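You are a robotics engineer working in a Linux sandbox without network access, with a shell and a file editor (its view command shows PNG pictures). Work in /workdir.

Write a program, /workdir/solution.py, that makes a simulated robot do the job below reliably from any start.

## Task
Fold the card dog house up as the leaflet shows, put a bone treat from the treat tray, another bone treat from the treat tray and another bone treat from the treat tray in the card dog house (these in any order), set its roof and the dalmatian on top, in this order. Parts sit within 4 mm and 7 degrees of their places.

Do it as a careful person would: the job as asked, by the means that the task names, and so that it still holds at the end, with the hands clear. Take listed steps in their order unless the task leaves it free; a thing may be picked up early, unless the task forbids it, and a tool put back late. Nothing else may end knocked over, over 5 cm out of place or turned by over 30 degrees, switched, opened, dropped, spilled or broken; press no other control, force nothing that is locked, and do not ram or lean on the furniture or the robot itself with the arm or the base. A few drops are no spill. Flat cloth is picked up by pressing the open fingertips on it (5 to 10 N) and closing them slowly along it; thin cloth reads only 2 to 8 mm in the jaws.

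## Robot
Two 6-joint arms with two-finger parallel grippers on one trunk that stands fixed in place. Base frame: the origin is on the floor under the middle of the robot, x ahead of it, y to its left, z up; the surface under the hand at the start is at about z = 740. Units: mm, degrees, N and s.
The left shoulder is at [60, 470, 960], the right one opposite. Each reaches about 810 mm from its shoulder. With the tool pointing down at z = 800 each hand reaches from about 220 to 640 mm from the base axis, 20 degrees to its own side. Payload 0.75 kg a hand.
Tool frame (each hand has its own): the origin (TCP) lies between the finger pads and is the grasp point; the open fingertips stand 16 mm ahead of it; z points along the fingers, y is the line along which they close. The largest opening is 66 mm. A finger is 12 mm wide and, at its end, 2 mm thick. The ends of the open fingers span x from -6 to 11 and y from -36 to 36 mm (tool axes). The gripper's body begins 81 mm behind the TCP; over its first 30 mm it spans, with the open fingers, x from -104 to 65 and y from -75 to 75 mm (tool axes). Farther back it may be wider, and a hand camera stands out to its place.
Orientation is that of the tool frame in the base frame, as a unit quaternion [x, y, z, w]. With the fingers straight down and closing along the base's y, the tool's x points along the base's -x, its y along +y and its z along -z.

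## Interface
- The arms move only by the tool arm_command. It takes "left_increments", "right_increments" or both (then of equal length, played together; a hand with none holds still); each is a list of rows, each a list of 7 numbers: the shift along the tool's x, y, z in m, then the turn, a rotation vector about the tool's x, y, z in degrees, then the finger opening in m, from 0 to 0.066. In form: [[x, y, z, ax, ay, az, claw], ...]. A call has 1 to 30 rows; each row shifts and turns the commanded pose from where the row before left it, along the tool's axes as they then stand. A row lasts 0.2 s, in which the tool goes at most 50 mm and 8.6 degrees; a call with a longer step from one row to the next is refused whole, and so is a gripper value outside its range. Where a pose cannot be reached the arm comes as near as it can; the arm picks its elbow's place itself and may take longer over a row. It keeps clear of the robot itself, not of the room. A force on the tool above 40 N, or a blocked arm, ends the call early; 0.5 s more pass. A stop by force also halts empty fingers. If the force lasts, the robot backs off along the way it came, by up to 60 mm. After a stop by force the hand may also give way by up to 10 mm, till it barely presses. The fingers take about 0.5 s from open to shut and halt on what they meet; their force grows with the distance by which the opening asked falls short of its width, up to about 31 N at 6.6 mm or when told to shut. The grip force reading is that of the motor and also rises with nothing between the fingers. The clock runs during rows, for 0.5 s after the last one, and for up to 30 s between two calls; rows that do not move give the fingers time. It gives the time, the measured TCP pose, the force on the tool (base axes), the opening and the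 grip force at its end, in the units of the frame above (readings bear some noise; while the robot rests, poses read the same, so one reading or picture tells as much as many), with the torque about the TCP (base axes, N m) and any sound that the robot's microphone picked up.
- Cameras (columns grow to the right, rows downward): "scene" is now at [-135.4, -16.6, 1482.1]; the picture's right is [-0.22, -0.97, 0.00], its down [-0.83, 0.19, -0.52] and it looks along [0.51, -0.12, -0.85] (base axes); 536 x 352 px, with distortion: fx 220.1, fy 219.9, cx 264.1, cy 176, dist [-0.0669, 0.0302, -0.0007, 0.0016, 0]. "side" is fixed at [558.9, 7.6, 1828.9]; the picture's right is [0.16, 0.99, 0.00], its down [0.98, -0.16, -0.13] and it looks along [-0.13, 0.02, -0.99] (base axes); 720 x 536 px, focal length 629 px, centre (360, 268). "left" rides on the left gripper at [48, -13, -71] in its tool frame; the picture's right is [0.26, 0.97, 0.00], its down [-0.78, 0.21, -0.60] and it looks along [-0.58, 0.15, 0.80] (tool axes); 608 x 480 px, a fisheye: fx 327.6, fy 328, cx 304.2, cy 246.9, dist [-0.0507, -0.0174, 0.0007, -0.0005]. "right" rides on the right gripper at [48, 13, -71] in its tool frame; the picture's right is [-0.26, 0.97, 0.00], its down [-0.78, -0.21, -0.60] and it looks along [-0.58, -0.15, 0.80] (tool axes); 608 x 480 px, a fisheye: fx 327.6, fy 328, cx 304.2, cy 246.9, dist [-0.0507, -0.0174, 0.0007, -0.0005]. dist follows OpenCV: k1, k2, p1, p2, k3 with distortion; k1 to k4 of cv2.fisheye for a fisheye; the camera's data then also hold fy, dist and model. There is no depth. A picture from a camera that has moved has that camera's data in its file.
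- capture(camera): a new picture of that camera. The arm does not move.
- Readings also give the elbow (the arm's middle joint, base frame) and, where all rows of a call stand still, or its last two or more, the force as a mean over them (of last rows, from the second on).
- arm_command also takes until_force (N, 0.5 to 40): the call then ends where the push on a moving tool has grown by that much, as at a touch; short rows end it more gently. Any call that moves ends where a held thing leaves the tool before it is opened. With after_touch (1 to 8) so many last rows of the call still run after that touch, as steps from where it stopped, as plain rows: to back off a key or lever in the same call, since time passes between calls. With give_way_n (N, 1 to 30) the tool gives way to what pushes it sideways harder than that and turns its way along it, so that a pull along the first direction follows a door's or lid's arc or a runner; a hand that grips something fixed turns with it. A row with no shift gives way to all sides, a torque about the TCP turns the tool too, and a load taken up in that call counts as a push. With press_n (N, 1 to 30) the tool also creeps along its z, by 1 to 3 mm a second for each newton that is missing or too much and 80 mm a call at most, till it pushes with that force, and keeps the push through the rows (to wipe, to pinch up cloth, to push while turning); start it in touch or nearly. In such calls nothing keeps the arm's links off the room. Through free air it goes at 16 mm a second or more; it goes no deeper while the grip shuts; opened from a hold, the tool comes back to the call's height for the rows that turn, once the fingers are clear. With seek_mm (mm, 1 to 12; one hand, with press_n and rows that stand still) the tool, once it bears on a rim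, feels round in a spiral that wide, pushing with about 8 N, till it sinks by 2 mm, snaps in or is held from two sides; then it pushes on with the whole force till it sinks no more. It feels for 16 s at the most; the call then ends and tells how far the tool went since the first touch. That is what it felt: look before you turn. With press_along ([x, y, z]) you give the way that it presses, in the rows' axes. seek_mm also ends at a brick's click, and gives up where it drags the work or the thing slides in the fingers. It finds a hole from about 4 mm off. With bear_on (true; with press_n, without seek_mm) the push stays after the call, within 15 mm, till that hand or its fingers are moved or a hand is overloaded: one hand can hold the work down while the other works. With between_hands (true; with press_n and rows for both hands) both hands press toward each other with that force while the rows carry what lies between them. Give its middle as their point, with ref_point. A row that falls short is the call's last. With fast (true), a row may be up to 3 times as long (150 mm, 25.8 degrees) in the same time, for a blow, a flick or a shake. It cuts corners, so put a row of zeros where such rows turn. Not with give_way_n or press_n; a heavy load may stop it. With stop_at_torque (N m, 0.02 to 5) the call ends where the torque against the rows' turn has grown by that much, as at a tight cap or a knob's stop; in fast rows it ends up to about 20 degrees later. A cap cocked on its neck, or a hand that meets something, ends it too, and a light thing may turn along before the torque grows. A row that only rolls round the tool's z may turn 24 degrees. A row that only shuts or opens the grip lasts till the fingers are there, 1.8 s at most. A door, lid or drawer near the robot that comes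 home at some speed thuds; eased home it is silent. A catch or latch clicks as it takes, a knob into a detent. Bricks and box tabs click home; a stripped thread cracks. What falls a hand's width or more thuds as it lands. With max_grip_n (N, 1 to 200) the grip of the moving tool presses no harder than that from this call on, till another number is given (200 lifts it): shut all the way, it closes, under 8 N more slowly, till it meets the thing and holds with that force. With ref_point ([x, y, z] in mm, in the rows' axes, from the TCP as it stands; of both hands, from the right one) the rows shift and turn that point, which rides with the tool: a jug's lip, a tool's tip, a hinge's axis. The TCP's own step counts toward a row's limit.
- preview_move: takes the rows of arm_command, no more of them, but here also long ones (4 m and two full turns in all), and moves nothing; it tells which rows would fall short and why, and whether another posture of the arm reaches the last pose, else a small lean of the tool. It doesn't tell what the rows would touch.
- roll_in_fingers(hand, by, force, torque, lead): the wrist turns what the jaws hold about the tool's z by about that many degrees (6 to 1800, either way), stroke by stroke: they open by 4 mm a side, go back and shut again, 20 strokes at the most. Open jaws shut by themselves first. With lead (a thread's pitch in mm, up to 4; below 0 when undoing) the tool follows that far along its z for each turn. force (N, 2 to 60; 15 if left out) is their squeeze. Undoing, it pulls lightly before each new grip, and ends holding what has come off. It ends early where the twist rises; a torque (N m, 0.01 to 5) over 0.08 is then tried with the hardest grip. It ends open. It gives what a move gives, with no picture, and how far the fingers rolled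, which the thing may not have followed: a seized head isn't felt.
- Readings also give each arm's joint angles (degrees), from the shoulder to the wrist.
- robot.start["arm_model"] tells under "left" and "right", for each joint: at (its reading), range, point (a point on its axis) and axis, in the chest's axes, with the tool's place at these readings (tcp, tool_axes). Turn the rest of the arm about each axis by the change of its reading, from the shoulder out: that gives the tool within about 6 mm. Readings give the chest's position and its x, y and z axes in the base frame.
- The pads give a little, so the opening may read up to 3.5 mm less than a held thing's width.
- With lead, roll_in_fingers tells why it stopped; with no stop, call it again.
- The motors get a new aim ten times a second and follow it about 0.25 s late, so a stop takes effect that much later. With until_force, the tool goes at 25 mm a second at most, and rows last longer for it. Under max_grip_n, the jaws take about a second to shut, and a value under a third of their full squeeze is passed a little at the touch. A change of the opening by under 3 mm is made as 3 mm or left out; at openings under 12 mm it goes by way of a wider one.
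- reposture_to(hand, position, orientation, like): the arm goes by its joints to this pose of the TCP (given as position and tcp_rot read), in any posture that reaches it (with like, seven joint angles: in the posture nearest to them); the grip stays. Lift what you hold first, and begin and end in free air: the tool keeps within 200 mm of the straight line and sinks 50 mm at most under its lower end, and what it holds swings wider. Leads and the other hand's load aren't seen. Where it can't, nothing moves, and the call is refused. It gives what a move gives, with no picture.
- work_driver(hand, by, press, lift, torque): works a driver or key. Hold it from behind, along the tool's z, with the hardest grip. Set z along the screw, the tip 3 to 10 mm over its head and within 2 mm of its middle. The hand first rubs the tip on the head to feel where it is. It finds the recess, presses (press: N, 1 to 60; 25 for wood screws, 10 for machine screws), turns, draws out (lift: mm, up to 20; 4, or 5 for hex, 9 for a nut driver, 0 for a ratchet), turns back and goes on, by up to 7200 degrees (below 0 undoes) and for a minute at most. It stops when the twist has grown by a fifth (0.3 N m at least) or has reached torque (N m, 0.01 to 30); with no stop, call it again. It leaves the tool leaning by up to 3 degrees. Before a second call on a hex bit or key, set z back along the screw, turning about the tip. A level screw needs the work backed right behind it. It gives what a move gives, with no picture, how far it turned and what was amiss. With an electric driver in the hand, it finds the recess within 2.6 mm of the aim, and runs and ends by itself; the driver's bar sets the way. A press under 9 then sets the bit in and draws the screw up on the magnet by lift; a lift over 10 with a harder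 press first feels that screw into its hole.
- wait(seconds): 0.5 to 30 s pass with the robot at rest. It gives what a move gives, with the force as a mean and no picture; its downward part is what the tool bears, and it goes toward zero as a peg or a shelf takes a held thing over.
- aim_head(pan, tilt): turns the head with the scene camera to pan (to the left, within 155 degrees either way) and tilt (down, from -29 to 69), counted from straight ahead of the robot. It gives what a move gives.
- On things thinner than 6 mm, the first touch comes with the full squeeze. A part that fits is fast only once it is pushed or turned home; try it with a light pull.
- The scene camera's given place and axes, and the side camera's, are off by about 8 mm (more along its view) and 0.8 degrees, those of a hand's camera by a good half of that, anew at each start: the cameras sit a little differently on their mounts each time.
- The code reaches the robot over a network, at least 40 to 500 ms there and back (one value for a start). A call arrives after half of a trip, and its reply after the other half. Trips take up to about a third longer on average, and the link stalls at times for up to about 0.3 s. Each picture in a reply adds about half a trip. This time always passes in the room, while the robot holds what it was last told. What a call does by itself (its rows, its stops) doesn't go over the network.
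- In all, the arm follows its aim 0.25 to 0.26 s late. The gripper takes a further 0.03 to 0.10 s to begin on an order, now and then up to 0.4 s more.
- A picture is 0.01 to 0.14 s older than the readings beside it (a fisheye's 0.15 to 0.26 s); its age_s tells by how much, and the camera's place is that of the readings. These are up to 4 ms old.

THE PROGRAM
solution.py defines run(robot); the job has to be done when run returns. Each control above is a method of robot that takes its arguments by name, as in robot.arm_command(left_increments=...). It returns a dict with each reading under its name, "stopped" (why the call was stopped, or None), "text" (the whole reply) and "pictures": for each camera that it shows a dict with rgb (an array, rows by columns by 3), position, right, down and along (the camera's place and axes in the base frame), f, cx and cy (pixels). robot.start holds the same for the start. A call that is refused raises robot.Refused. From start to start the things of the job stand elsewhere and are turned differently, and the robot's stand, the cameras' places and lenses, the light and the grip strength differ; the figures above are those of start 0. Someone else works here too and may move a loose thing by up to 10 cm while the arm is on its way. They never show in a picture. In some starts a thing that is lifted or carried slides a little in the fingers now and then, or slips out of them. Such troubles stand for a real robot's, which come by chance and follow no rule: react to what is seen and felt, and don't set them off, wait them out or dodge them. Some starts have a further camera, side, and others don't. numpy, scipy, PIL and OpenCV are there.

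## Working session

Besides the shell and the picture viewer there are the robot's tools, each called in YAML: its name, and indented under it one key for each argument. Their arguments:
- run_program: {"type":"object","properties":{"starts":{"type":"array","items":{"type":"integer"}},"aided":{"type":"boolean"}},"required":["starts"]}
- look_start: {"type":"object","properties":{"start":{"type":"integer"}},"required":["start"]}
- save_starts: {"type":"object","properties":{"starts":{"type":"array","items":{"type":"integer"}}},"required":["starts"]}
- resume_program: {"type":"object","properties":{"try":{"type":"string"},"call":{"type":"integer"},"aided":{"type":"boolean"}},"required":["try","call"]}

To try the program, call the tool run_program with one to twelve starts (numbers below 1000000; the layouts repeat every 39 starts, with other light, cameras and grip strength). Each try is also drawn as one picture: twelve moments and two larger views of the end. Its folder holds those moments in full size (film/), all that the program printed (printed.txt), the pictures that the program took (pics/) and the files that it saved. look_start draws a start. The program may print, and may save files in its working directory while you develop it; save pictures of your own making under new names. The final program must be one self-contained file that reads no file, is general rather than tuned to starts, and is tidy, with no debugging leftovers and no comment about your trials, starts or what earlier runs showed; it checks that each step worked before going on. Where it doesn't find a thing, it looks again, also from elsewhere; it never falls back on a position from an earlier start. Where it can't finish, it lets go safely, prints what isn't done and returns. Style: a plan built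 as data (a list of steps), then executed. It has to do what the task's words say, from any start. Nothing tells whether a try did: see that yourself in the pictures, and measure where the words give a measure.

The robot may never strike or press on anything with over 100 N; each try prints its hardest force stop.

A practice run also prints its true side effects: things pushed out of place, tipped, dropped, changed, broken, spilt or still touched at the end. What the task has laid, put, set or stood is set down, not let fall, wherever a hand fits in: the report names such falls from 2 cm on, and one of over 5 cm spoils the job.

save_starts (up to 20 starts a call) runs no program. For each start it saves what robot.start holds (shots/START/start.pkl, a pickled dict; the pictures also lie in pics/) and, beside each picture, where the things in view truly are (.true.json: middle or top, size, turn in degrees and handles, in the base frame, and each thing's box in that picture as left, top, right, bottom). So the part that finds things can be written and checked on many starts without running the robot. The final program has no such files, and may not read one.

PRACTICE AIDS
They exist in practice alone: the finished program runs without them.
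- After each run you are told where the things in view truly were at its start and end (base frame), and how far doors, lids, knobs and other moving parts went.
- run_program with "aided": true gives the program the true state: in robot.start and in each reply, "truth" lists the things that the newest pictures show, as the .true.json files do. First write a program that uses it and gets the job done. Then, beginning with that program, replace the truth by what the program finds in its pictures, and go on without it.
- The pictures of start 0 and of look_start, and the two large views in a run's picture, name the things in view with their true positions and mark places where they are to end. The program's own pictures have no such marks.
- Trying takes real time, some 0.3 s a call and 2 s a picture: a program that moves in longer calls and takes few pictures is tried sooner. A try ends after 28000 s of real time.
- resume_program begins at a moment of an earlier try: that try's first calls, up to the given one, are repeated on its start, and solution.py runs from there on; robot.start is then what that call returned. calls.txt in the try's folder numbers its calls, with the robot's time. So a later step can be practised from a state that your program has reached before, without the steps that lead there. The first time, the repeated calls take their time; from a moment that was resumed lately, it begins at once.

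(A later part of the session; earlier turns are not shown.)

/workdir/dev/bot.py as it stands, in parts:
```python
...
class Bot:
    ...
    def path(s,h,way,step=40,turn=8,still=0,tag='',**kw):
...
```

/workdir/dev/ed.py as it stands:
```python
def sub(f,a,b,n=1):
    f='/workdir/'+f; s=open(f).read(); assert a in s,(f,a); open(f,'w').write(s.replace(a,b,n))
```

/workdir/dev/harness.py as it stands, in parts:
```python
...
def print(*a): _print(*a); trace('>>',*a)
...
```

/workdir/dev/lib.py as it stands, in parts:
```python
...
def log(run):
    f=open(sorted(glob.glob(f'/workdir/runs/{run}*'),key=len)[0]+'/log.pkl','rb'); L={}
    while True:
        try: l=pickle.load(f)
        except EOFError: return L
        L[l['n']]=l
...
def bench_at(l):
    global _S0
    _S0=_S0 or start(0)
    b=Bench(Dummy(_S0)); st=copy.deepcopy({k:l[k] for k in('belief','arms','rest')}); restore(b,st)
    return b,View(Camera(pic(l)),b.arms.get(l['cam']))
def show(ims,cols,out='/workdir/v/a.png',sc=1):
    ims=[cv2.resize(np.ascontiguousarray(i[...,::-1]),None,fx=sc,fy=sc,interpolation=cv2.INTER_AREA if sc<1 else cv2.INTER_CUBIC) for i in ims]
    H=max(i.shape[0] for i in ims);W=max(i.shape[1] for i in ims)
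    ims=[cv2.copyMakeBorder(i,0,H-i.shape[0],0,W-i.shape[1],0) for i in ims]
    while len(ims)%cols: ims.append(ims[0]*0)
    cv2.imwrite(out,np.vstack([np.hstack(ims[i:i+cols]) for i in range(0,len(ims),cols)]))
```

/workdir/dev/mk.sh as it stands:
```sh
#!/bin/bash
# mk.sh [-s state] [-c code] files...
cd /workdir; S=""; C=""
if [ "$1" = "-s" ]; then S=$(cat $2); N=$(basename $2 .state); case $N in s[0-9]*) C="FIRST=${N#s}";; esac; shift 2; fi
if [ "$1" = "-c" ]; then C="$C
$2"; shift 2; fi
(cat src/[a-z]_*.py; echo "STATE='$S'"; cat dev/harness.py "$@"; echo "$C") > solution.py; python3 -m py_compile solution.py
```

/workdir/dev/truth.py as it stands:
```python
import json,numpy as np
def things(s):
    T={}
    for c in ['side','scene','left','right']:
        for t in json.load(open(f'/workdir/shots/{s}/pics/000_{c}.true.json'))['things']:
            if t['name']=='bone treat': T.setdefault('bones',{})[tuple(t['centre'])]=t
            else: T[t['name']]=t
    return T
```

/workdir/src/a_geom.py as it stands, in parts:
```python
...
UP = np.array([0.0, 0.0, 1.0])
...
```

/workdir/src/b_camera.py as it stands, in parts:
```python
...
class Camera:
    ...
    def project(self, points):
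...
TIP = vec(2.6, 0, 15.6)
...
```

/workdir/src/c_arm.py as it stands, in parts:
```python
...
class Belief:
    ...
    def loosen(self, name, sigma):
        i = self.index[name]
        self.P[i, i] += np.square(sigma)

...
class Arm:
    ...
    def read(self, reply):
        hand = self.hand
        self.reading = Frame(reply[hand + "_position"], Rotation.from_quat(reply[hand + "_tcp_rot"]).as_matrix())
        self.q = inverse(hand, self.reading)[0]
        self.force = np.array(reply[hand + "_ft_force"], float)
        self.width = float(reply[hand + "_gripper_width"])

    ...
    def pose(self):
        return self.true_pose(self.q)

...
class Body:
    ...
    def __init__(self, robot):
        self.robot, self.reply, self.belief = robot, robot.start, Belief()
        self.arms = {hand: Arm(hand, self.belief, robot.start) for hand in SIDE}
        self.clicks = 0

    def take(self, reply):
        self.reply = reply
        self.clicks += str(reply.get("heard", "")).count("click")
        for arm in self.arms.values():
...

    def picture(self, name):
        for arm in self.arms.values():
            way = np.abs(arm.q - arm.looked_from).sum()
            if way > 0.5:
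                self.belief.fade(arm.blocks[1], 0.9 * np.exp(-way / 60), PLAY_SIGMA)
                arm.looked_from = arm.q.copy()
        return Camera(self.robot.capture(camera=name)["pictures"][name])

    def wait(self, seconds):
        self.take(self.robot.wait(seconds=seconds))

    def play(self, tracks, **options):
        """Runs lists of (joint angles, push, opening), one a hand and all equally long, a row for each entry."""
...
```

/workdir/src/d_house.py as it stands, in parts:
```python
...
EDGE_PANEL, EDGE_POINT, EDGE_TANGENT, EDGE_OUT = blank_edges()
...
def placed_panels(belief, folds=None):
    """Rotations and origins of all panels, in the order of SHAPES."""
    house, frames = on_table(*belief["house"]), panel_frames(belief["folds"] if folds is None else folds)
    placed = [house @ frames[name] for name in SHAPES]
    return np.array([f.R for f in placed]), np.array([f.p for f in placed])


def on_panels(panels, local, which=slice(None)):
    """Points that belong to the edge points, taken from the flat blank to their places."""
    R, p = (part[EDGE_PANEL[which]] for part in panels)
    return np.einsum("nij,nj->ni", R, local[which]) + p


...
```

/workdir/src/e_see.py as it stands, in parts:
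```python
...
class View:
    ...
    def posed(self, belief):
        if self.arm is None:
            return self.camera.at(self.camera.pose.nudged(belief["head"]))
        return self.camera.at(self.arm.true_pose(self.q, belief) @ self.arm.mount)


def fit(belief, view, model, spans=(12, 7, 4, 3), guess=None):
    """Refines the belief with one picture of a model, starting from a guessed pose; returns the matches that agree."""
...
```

View /workdir/v/a.png

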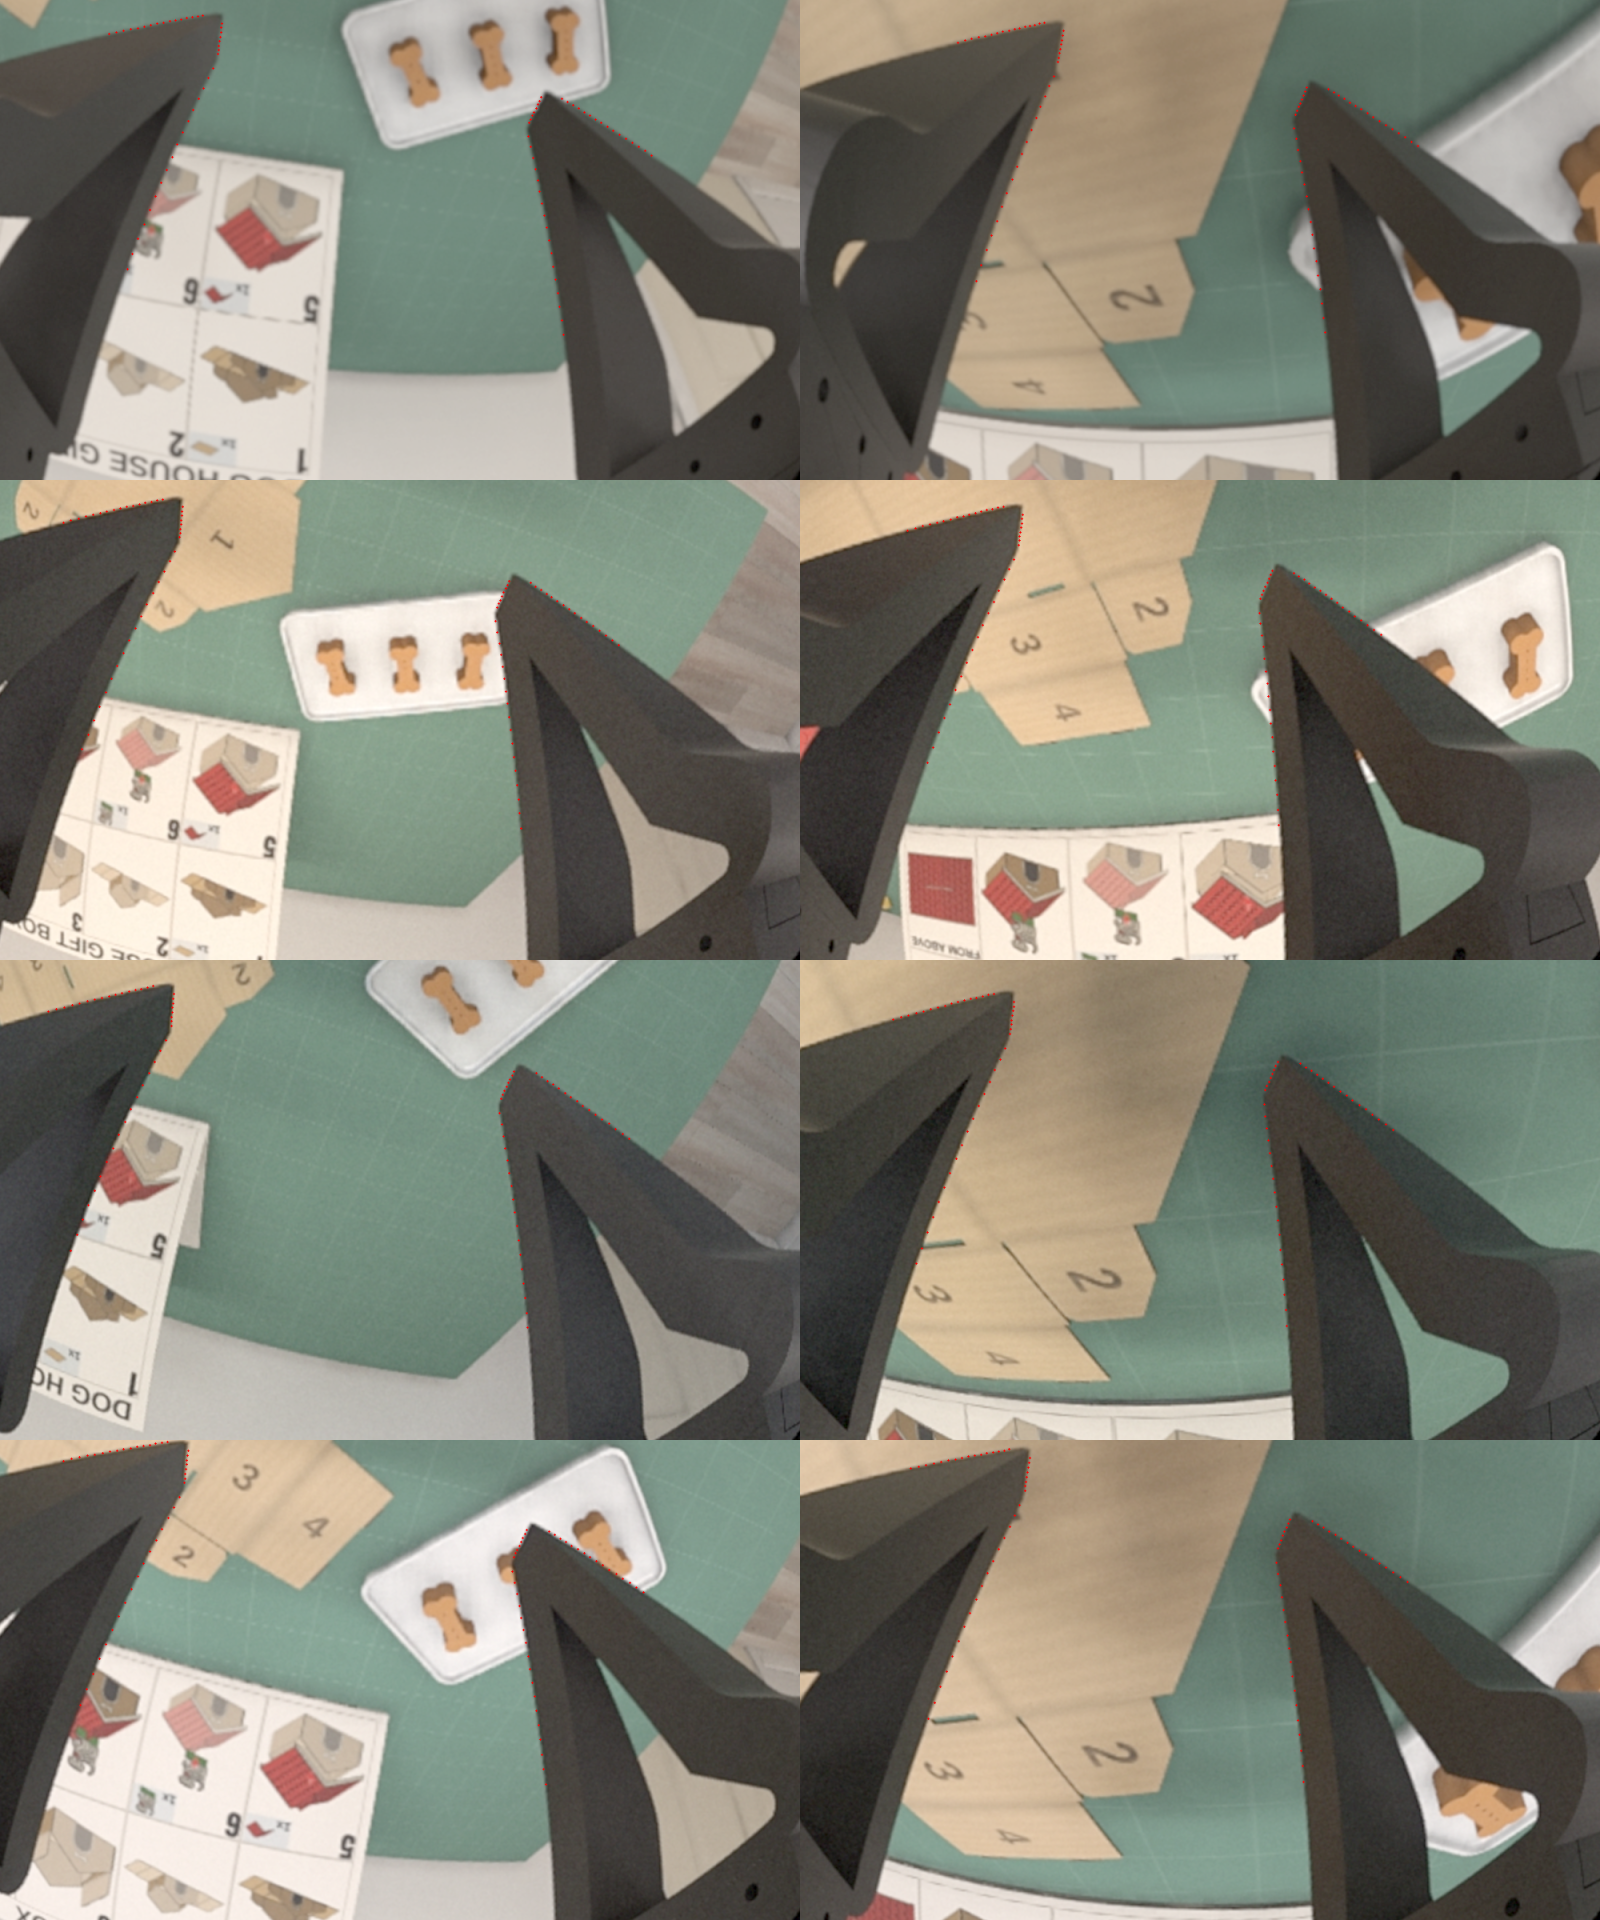

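```bash
cd /workdir && cat > dev/t35.py <<'EOF'
exec(open('/workdir/dev/lib.py').read())
ims=[]
for s in (52,60,59):
    L=log('044_start%d'%s); h='left'
    ns=[k for k in L if L[k]['cam']==h and 'lift_gable' in L[k]['tag'] and 'look' in L[k]['tag'] or L[k]['cam']==h and 'approach' in L[k]['tag']]
    n0={52:45,60:65,59:46}[s]; ns=[k for k in ns if k<n0][-2:]
    for n in ns:
        b,v=bench_at(L[n]); bel=b.belief; bel.loosen('house',[2,2,1.2]); fit(bel,v,b.house); c=v.posed(bel)
        im=cv2.resize(c.rgb,None,fx=1.5,fy=1.5,interpolation=cv2.INTER_CUBIC)
        for p in c.project(on_panels(placed_panels(bel),EDGE_POINT+UP)): cv2.circle(im,tuple((p*1.5+0.25).round().astype(int)),1,(255,0,0),-1)
        ims.append(im); T={t['name']:t for t in L[n]['truth']}
        print(s,n,c.pose.p,b.arms[h].pose(TIP),b.arms[h].reading(TIP),T['card dog house'].get('size'),bel['left error'])
show(ims,2,sc=0.9)
EOF
python3 dev/t35.py
```

```text
52 38 [310.2 145.8 976.6] [353.9 132.7 886.3] [357.1 125.3 886. ] [141.0, 112.0, 2.0] [ 0.3  0.1 -0.  -1.6  1.9 -1.6  0.7  0.  -0.1 -0.   0.4  0.  -0.  -0.7  0.9]
52 40 [310.3 143.9 856.9] [354.8 130.4 767.1] [360.9 122.7 762.6] [141.0, 112.0, 2.0] [ 0.3 -0.1  0.9 -1.7  1.1 -1.5  0.7  0.  -0.6 -0.1  0.3  0.   0.2 -1.9  4.9]
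60 59 [342.  121.  975.7] [385.8 101.4 888.4] [388.3 102.9 886.4] [141.0, 112.0, 2.0] [-0.1 -0.1 -0.1  0.7  0.2  1.9  0.7  0.  -0.1  0.   0.4 -0.  -0.3 -0.8  0.5]
60 61 [342.9 121.4 854.5] [386.8 101.4 767.3] [390.2 102.5 761.3] [141.0, 112.0, 2.0] [-0.  -0.3  0.5  0.6  0.1  2.1  0.7  0.  -0.4  0.   0.3 -0.   0.3 -2.2  3.1]
59 39 [341.4 249.8 968.1] [382.9 231.6 884.2] [388.2 233.3 883.1] [141.0, 112.0, 2.0] [-0.4  0.  -0.   2.3  0.6  4.8  0.7  0.  -0.1  0.   0.4 -0.  -0.3  1.   0.5]
59 41 [341.8 250.8 847.3] [384.8 231.5 764.4] [389.  231.7 763.5] [141.0, 112.0, 2.0] [-0.4  0.  -0.   2.3  0.6  4.8  0.7  0.  -0.1  0.   0.4 -0.  -0.2  1.   0.5]
```

View /workdir/v/a.png

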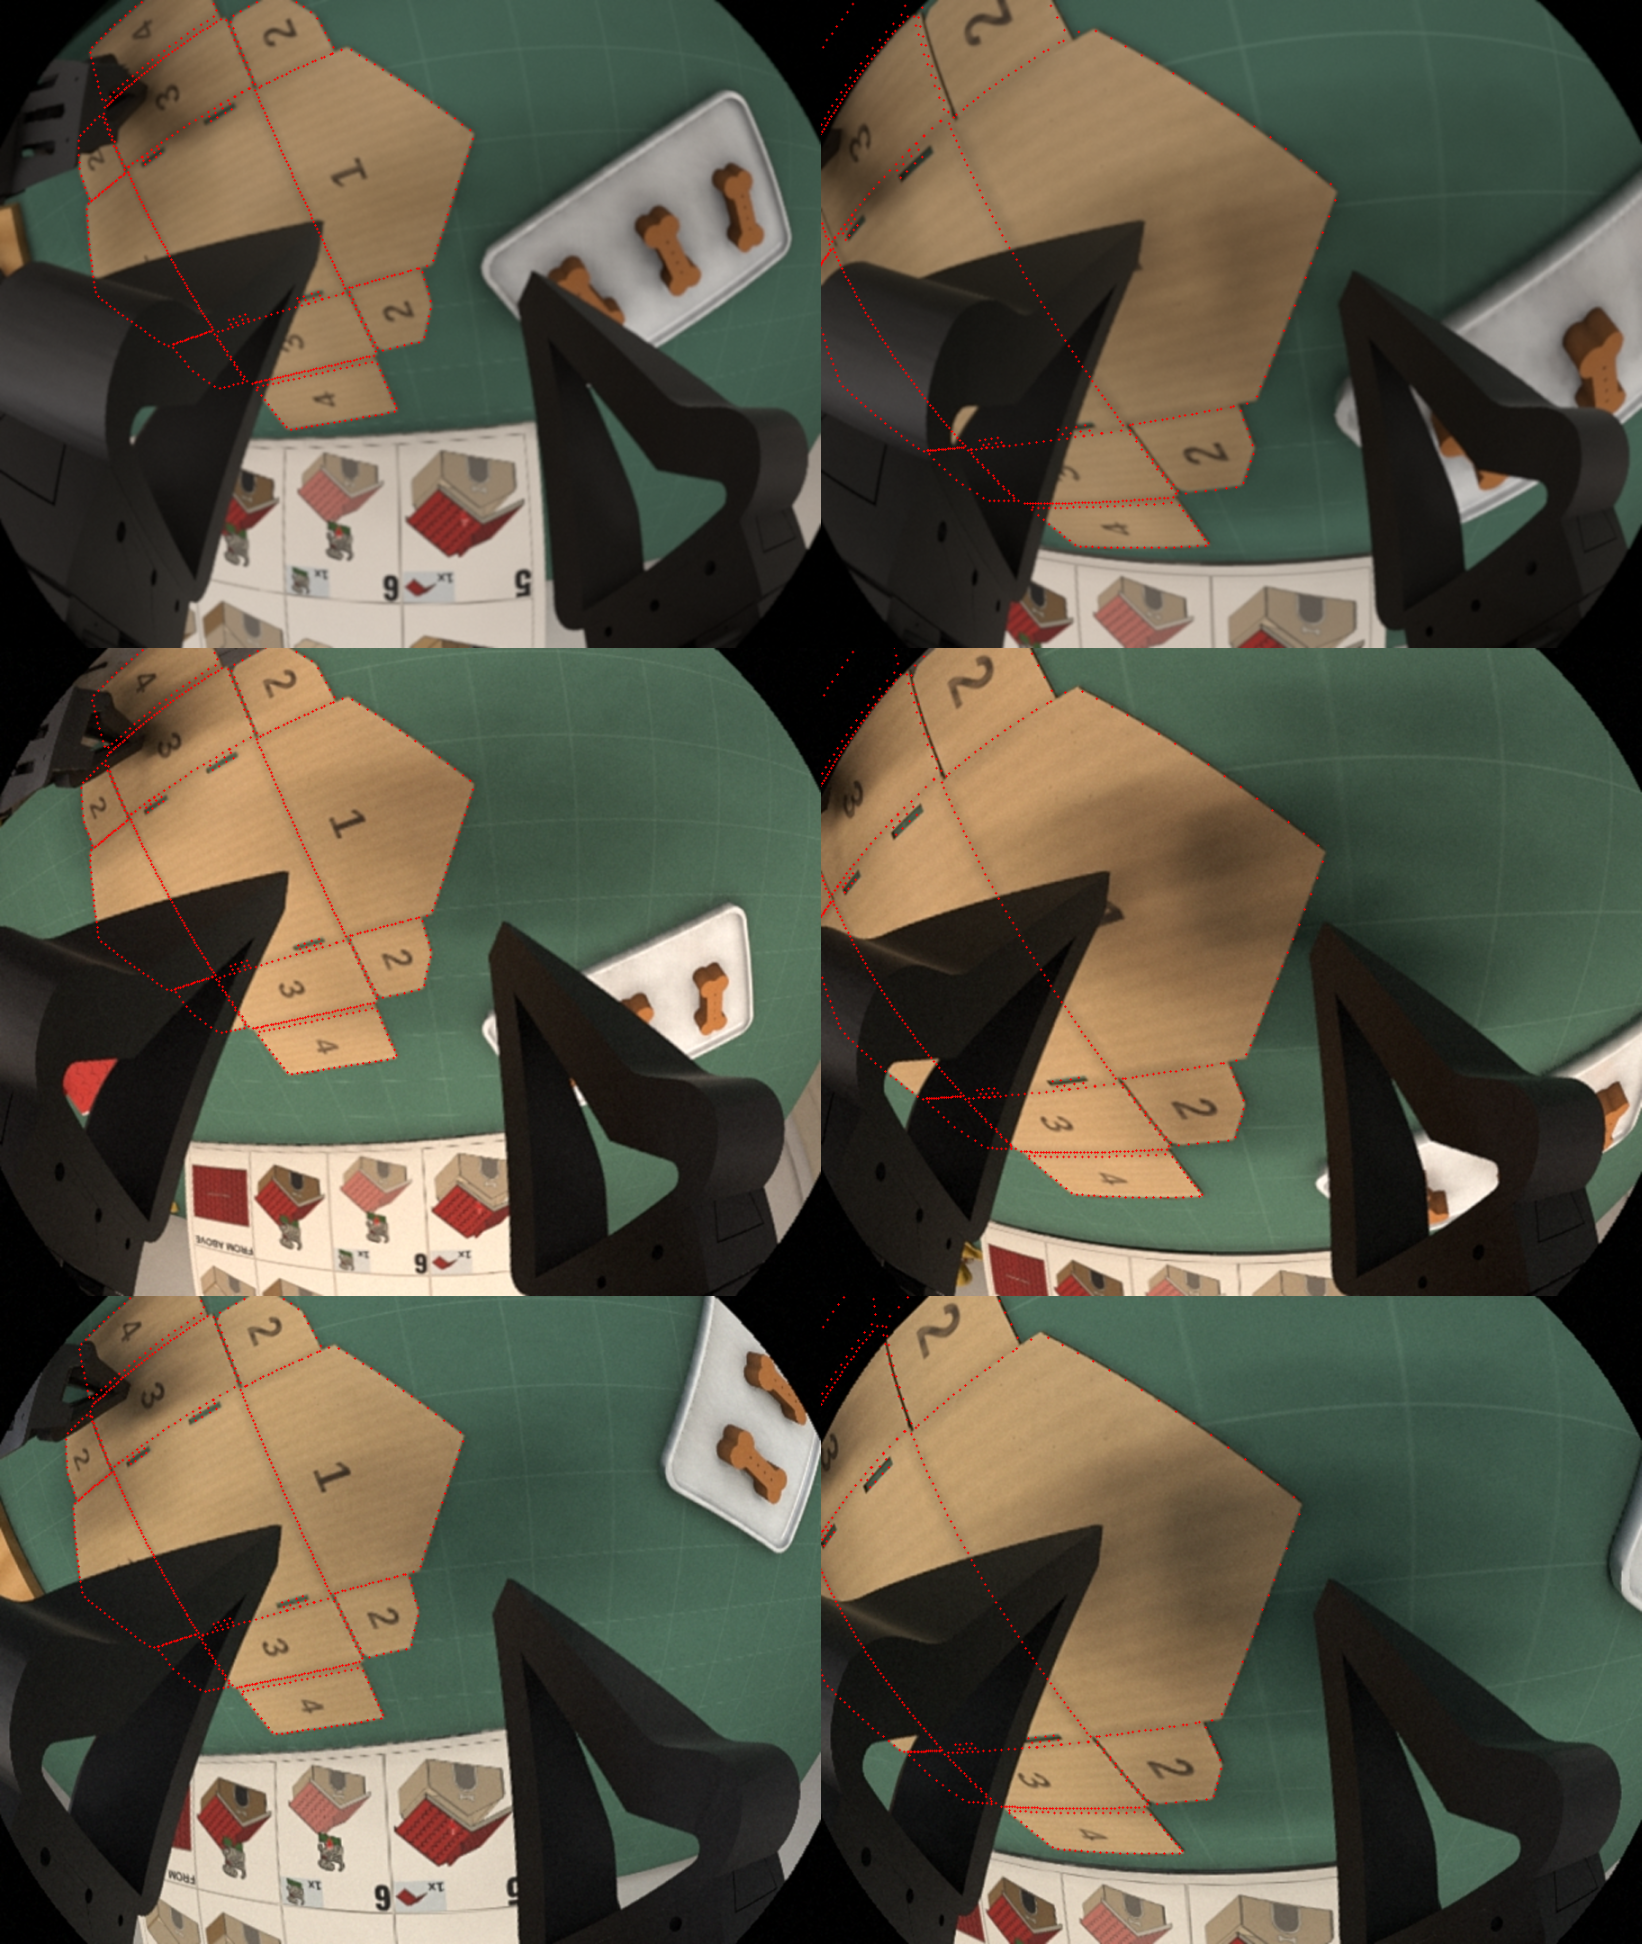

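```bash
cd /workdir && for s in 52 60 62 59 63 64; do echo == $s; python3 - <<EOF
exec(open('/workdir/dev/lib.py').read())
L=log('044_start$s'); print([ (n,L[n]['pic'].get('age_s')) for n in L if L[n]['cam']=='left'][:6])
EOF
sed -n '38,42p' runs/044_start$s/calls.txt | cut -c1-100; done
```

```text
== 52
[(2, 0.237), (9, 0.255), (20, 0.244), (38, 0.258), (40, 0.257), (48, 0.259)]
38 59.8 s capture
39 61.5 s arm_command
40 61.6 s capture
41 62.7 s arm_command
42 63.6 s arm_command
== 60
[(2, 0.248), (9, 0.227), (28, 0.249), (37, 0.223), (41, 0.235), (59, 0.232)]
38 61.1 s arm_command
39 61.2 s capture
40 65.5 s arm_command
41 65.6 s capture
42 65.8 s capture
== 62
[(2, 0.175), (9, 0.184), (20, 0.169), (39, 0.183), (41, 0.157), (50, 0.18)]
38 66.9 s arm_command
39 67.0 s capture
40 68.9 s arm_command
41 69.0 s capture
42 70.3 s arm_command
== 59
[(2, 0.212), (9, 0.217), (20, 0.22), (39, 0.191), (41, 0.203), (49, 0.199)]
38 71.0 s arm_command
39 71.1 s capture
40 73.0 s arm_command
41 73.2 s capture
42 74.5 s arm_command
== 63
[(2, 0.228), (9, 0.218), (20, 0.208), (39, 0.206), (41, 0.199), (50, 0.207)]
38 70.6 s arm_command
39 70.8 s capture
40 72.7 s arm_command
41 72.8 s capture
42 74.2 s arm_command
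== 64
[(2, 0.185), (9, 0.2), (20, 0.196), (38, 0.193), (40, 0.195), (47, 0.182)]
38 74.9 s capture
39 77.1 s arm_command
40 77.6 s capture
41 79.2 s arm_command
42 80.5 s arm_command
```

```bash
cd /workdir && cat > /tmp/e3.py <<'EOF'
import sys; sys.path.insert(0,'/workdir/dev')
from ed import sub
sub('src/c_arm.py','''        self.clicks = 0

    def take(self, reply):
        self.reply = reply
''','''        self.clicks, self.at_rest = 0, True

    def take(self, reply):
        self.reply, self.at_rest = reply, False
''')
sub('src/c_arm.py','''    def picture(self, name):
        for arm''','''    def picture(self, name):
        """A picture of the robot at rest; pictures are older than the readings."""
        if not self.at_rest:
            self.wait(0.5)
        for arm''')
sub('src/c_arm.py','''        self.take(self.robot.wait(seconds=seconds))
''','''        self.take(self.robot.wait(seconds=seconds))
        self.at_rest = True
''')
EOF
python3 /tmp/e3.py; dev/mk.sh
```

```text
(no output)
```

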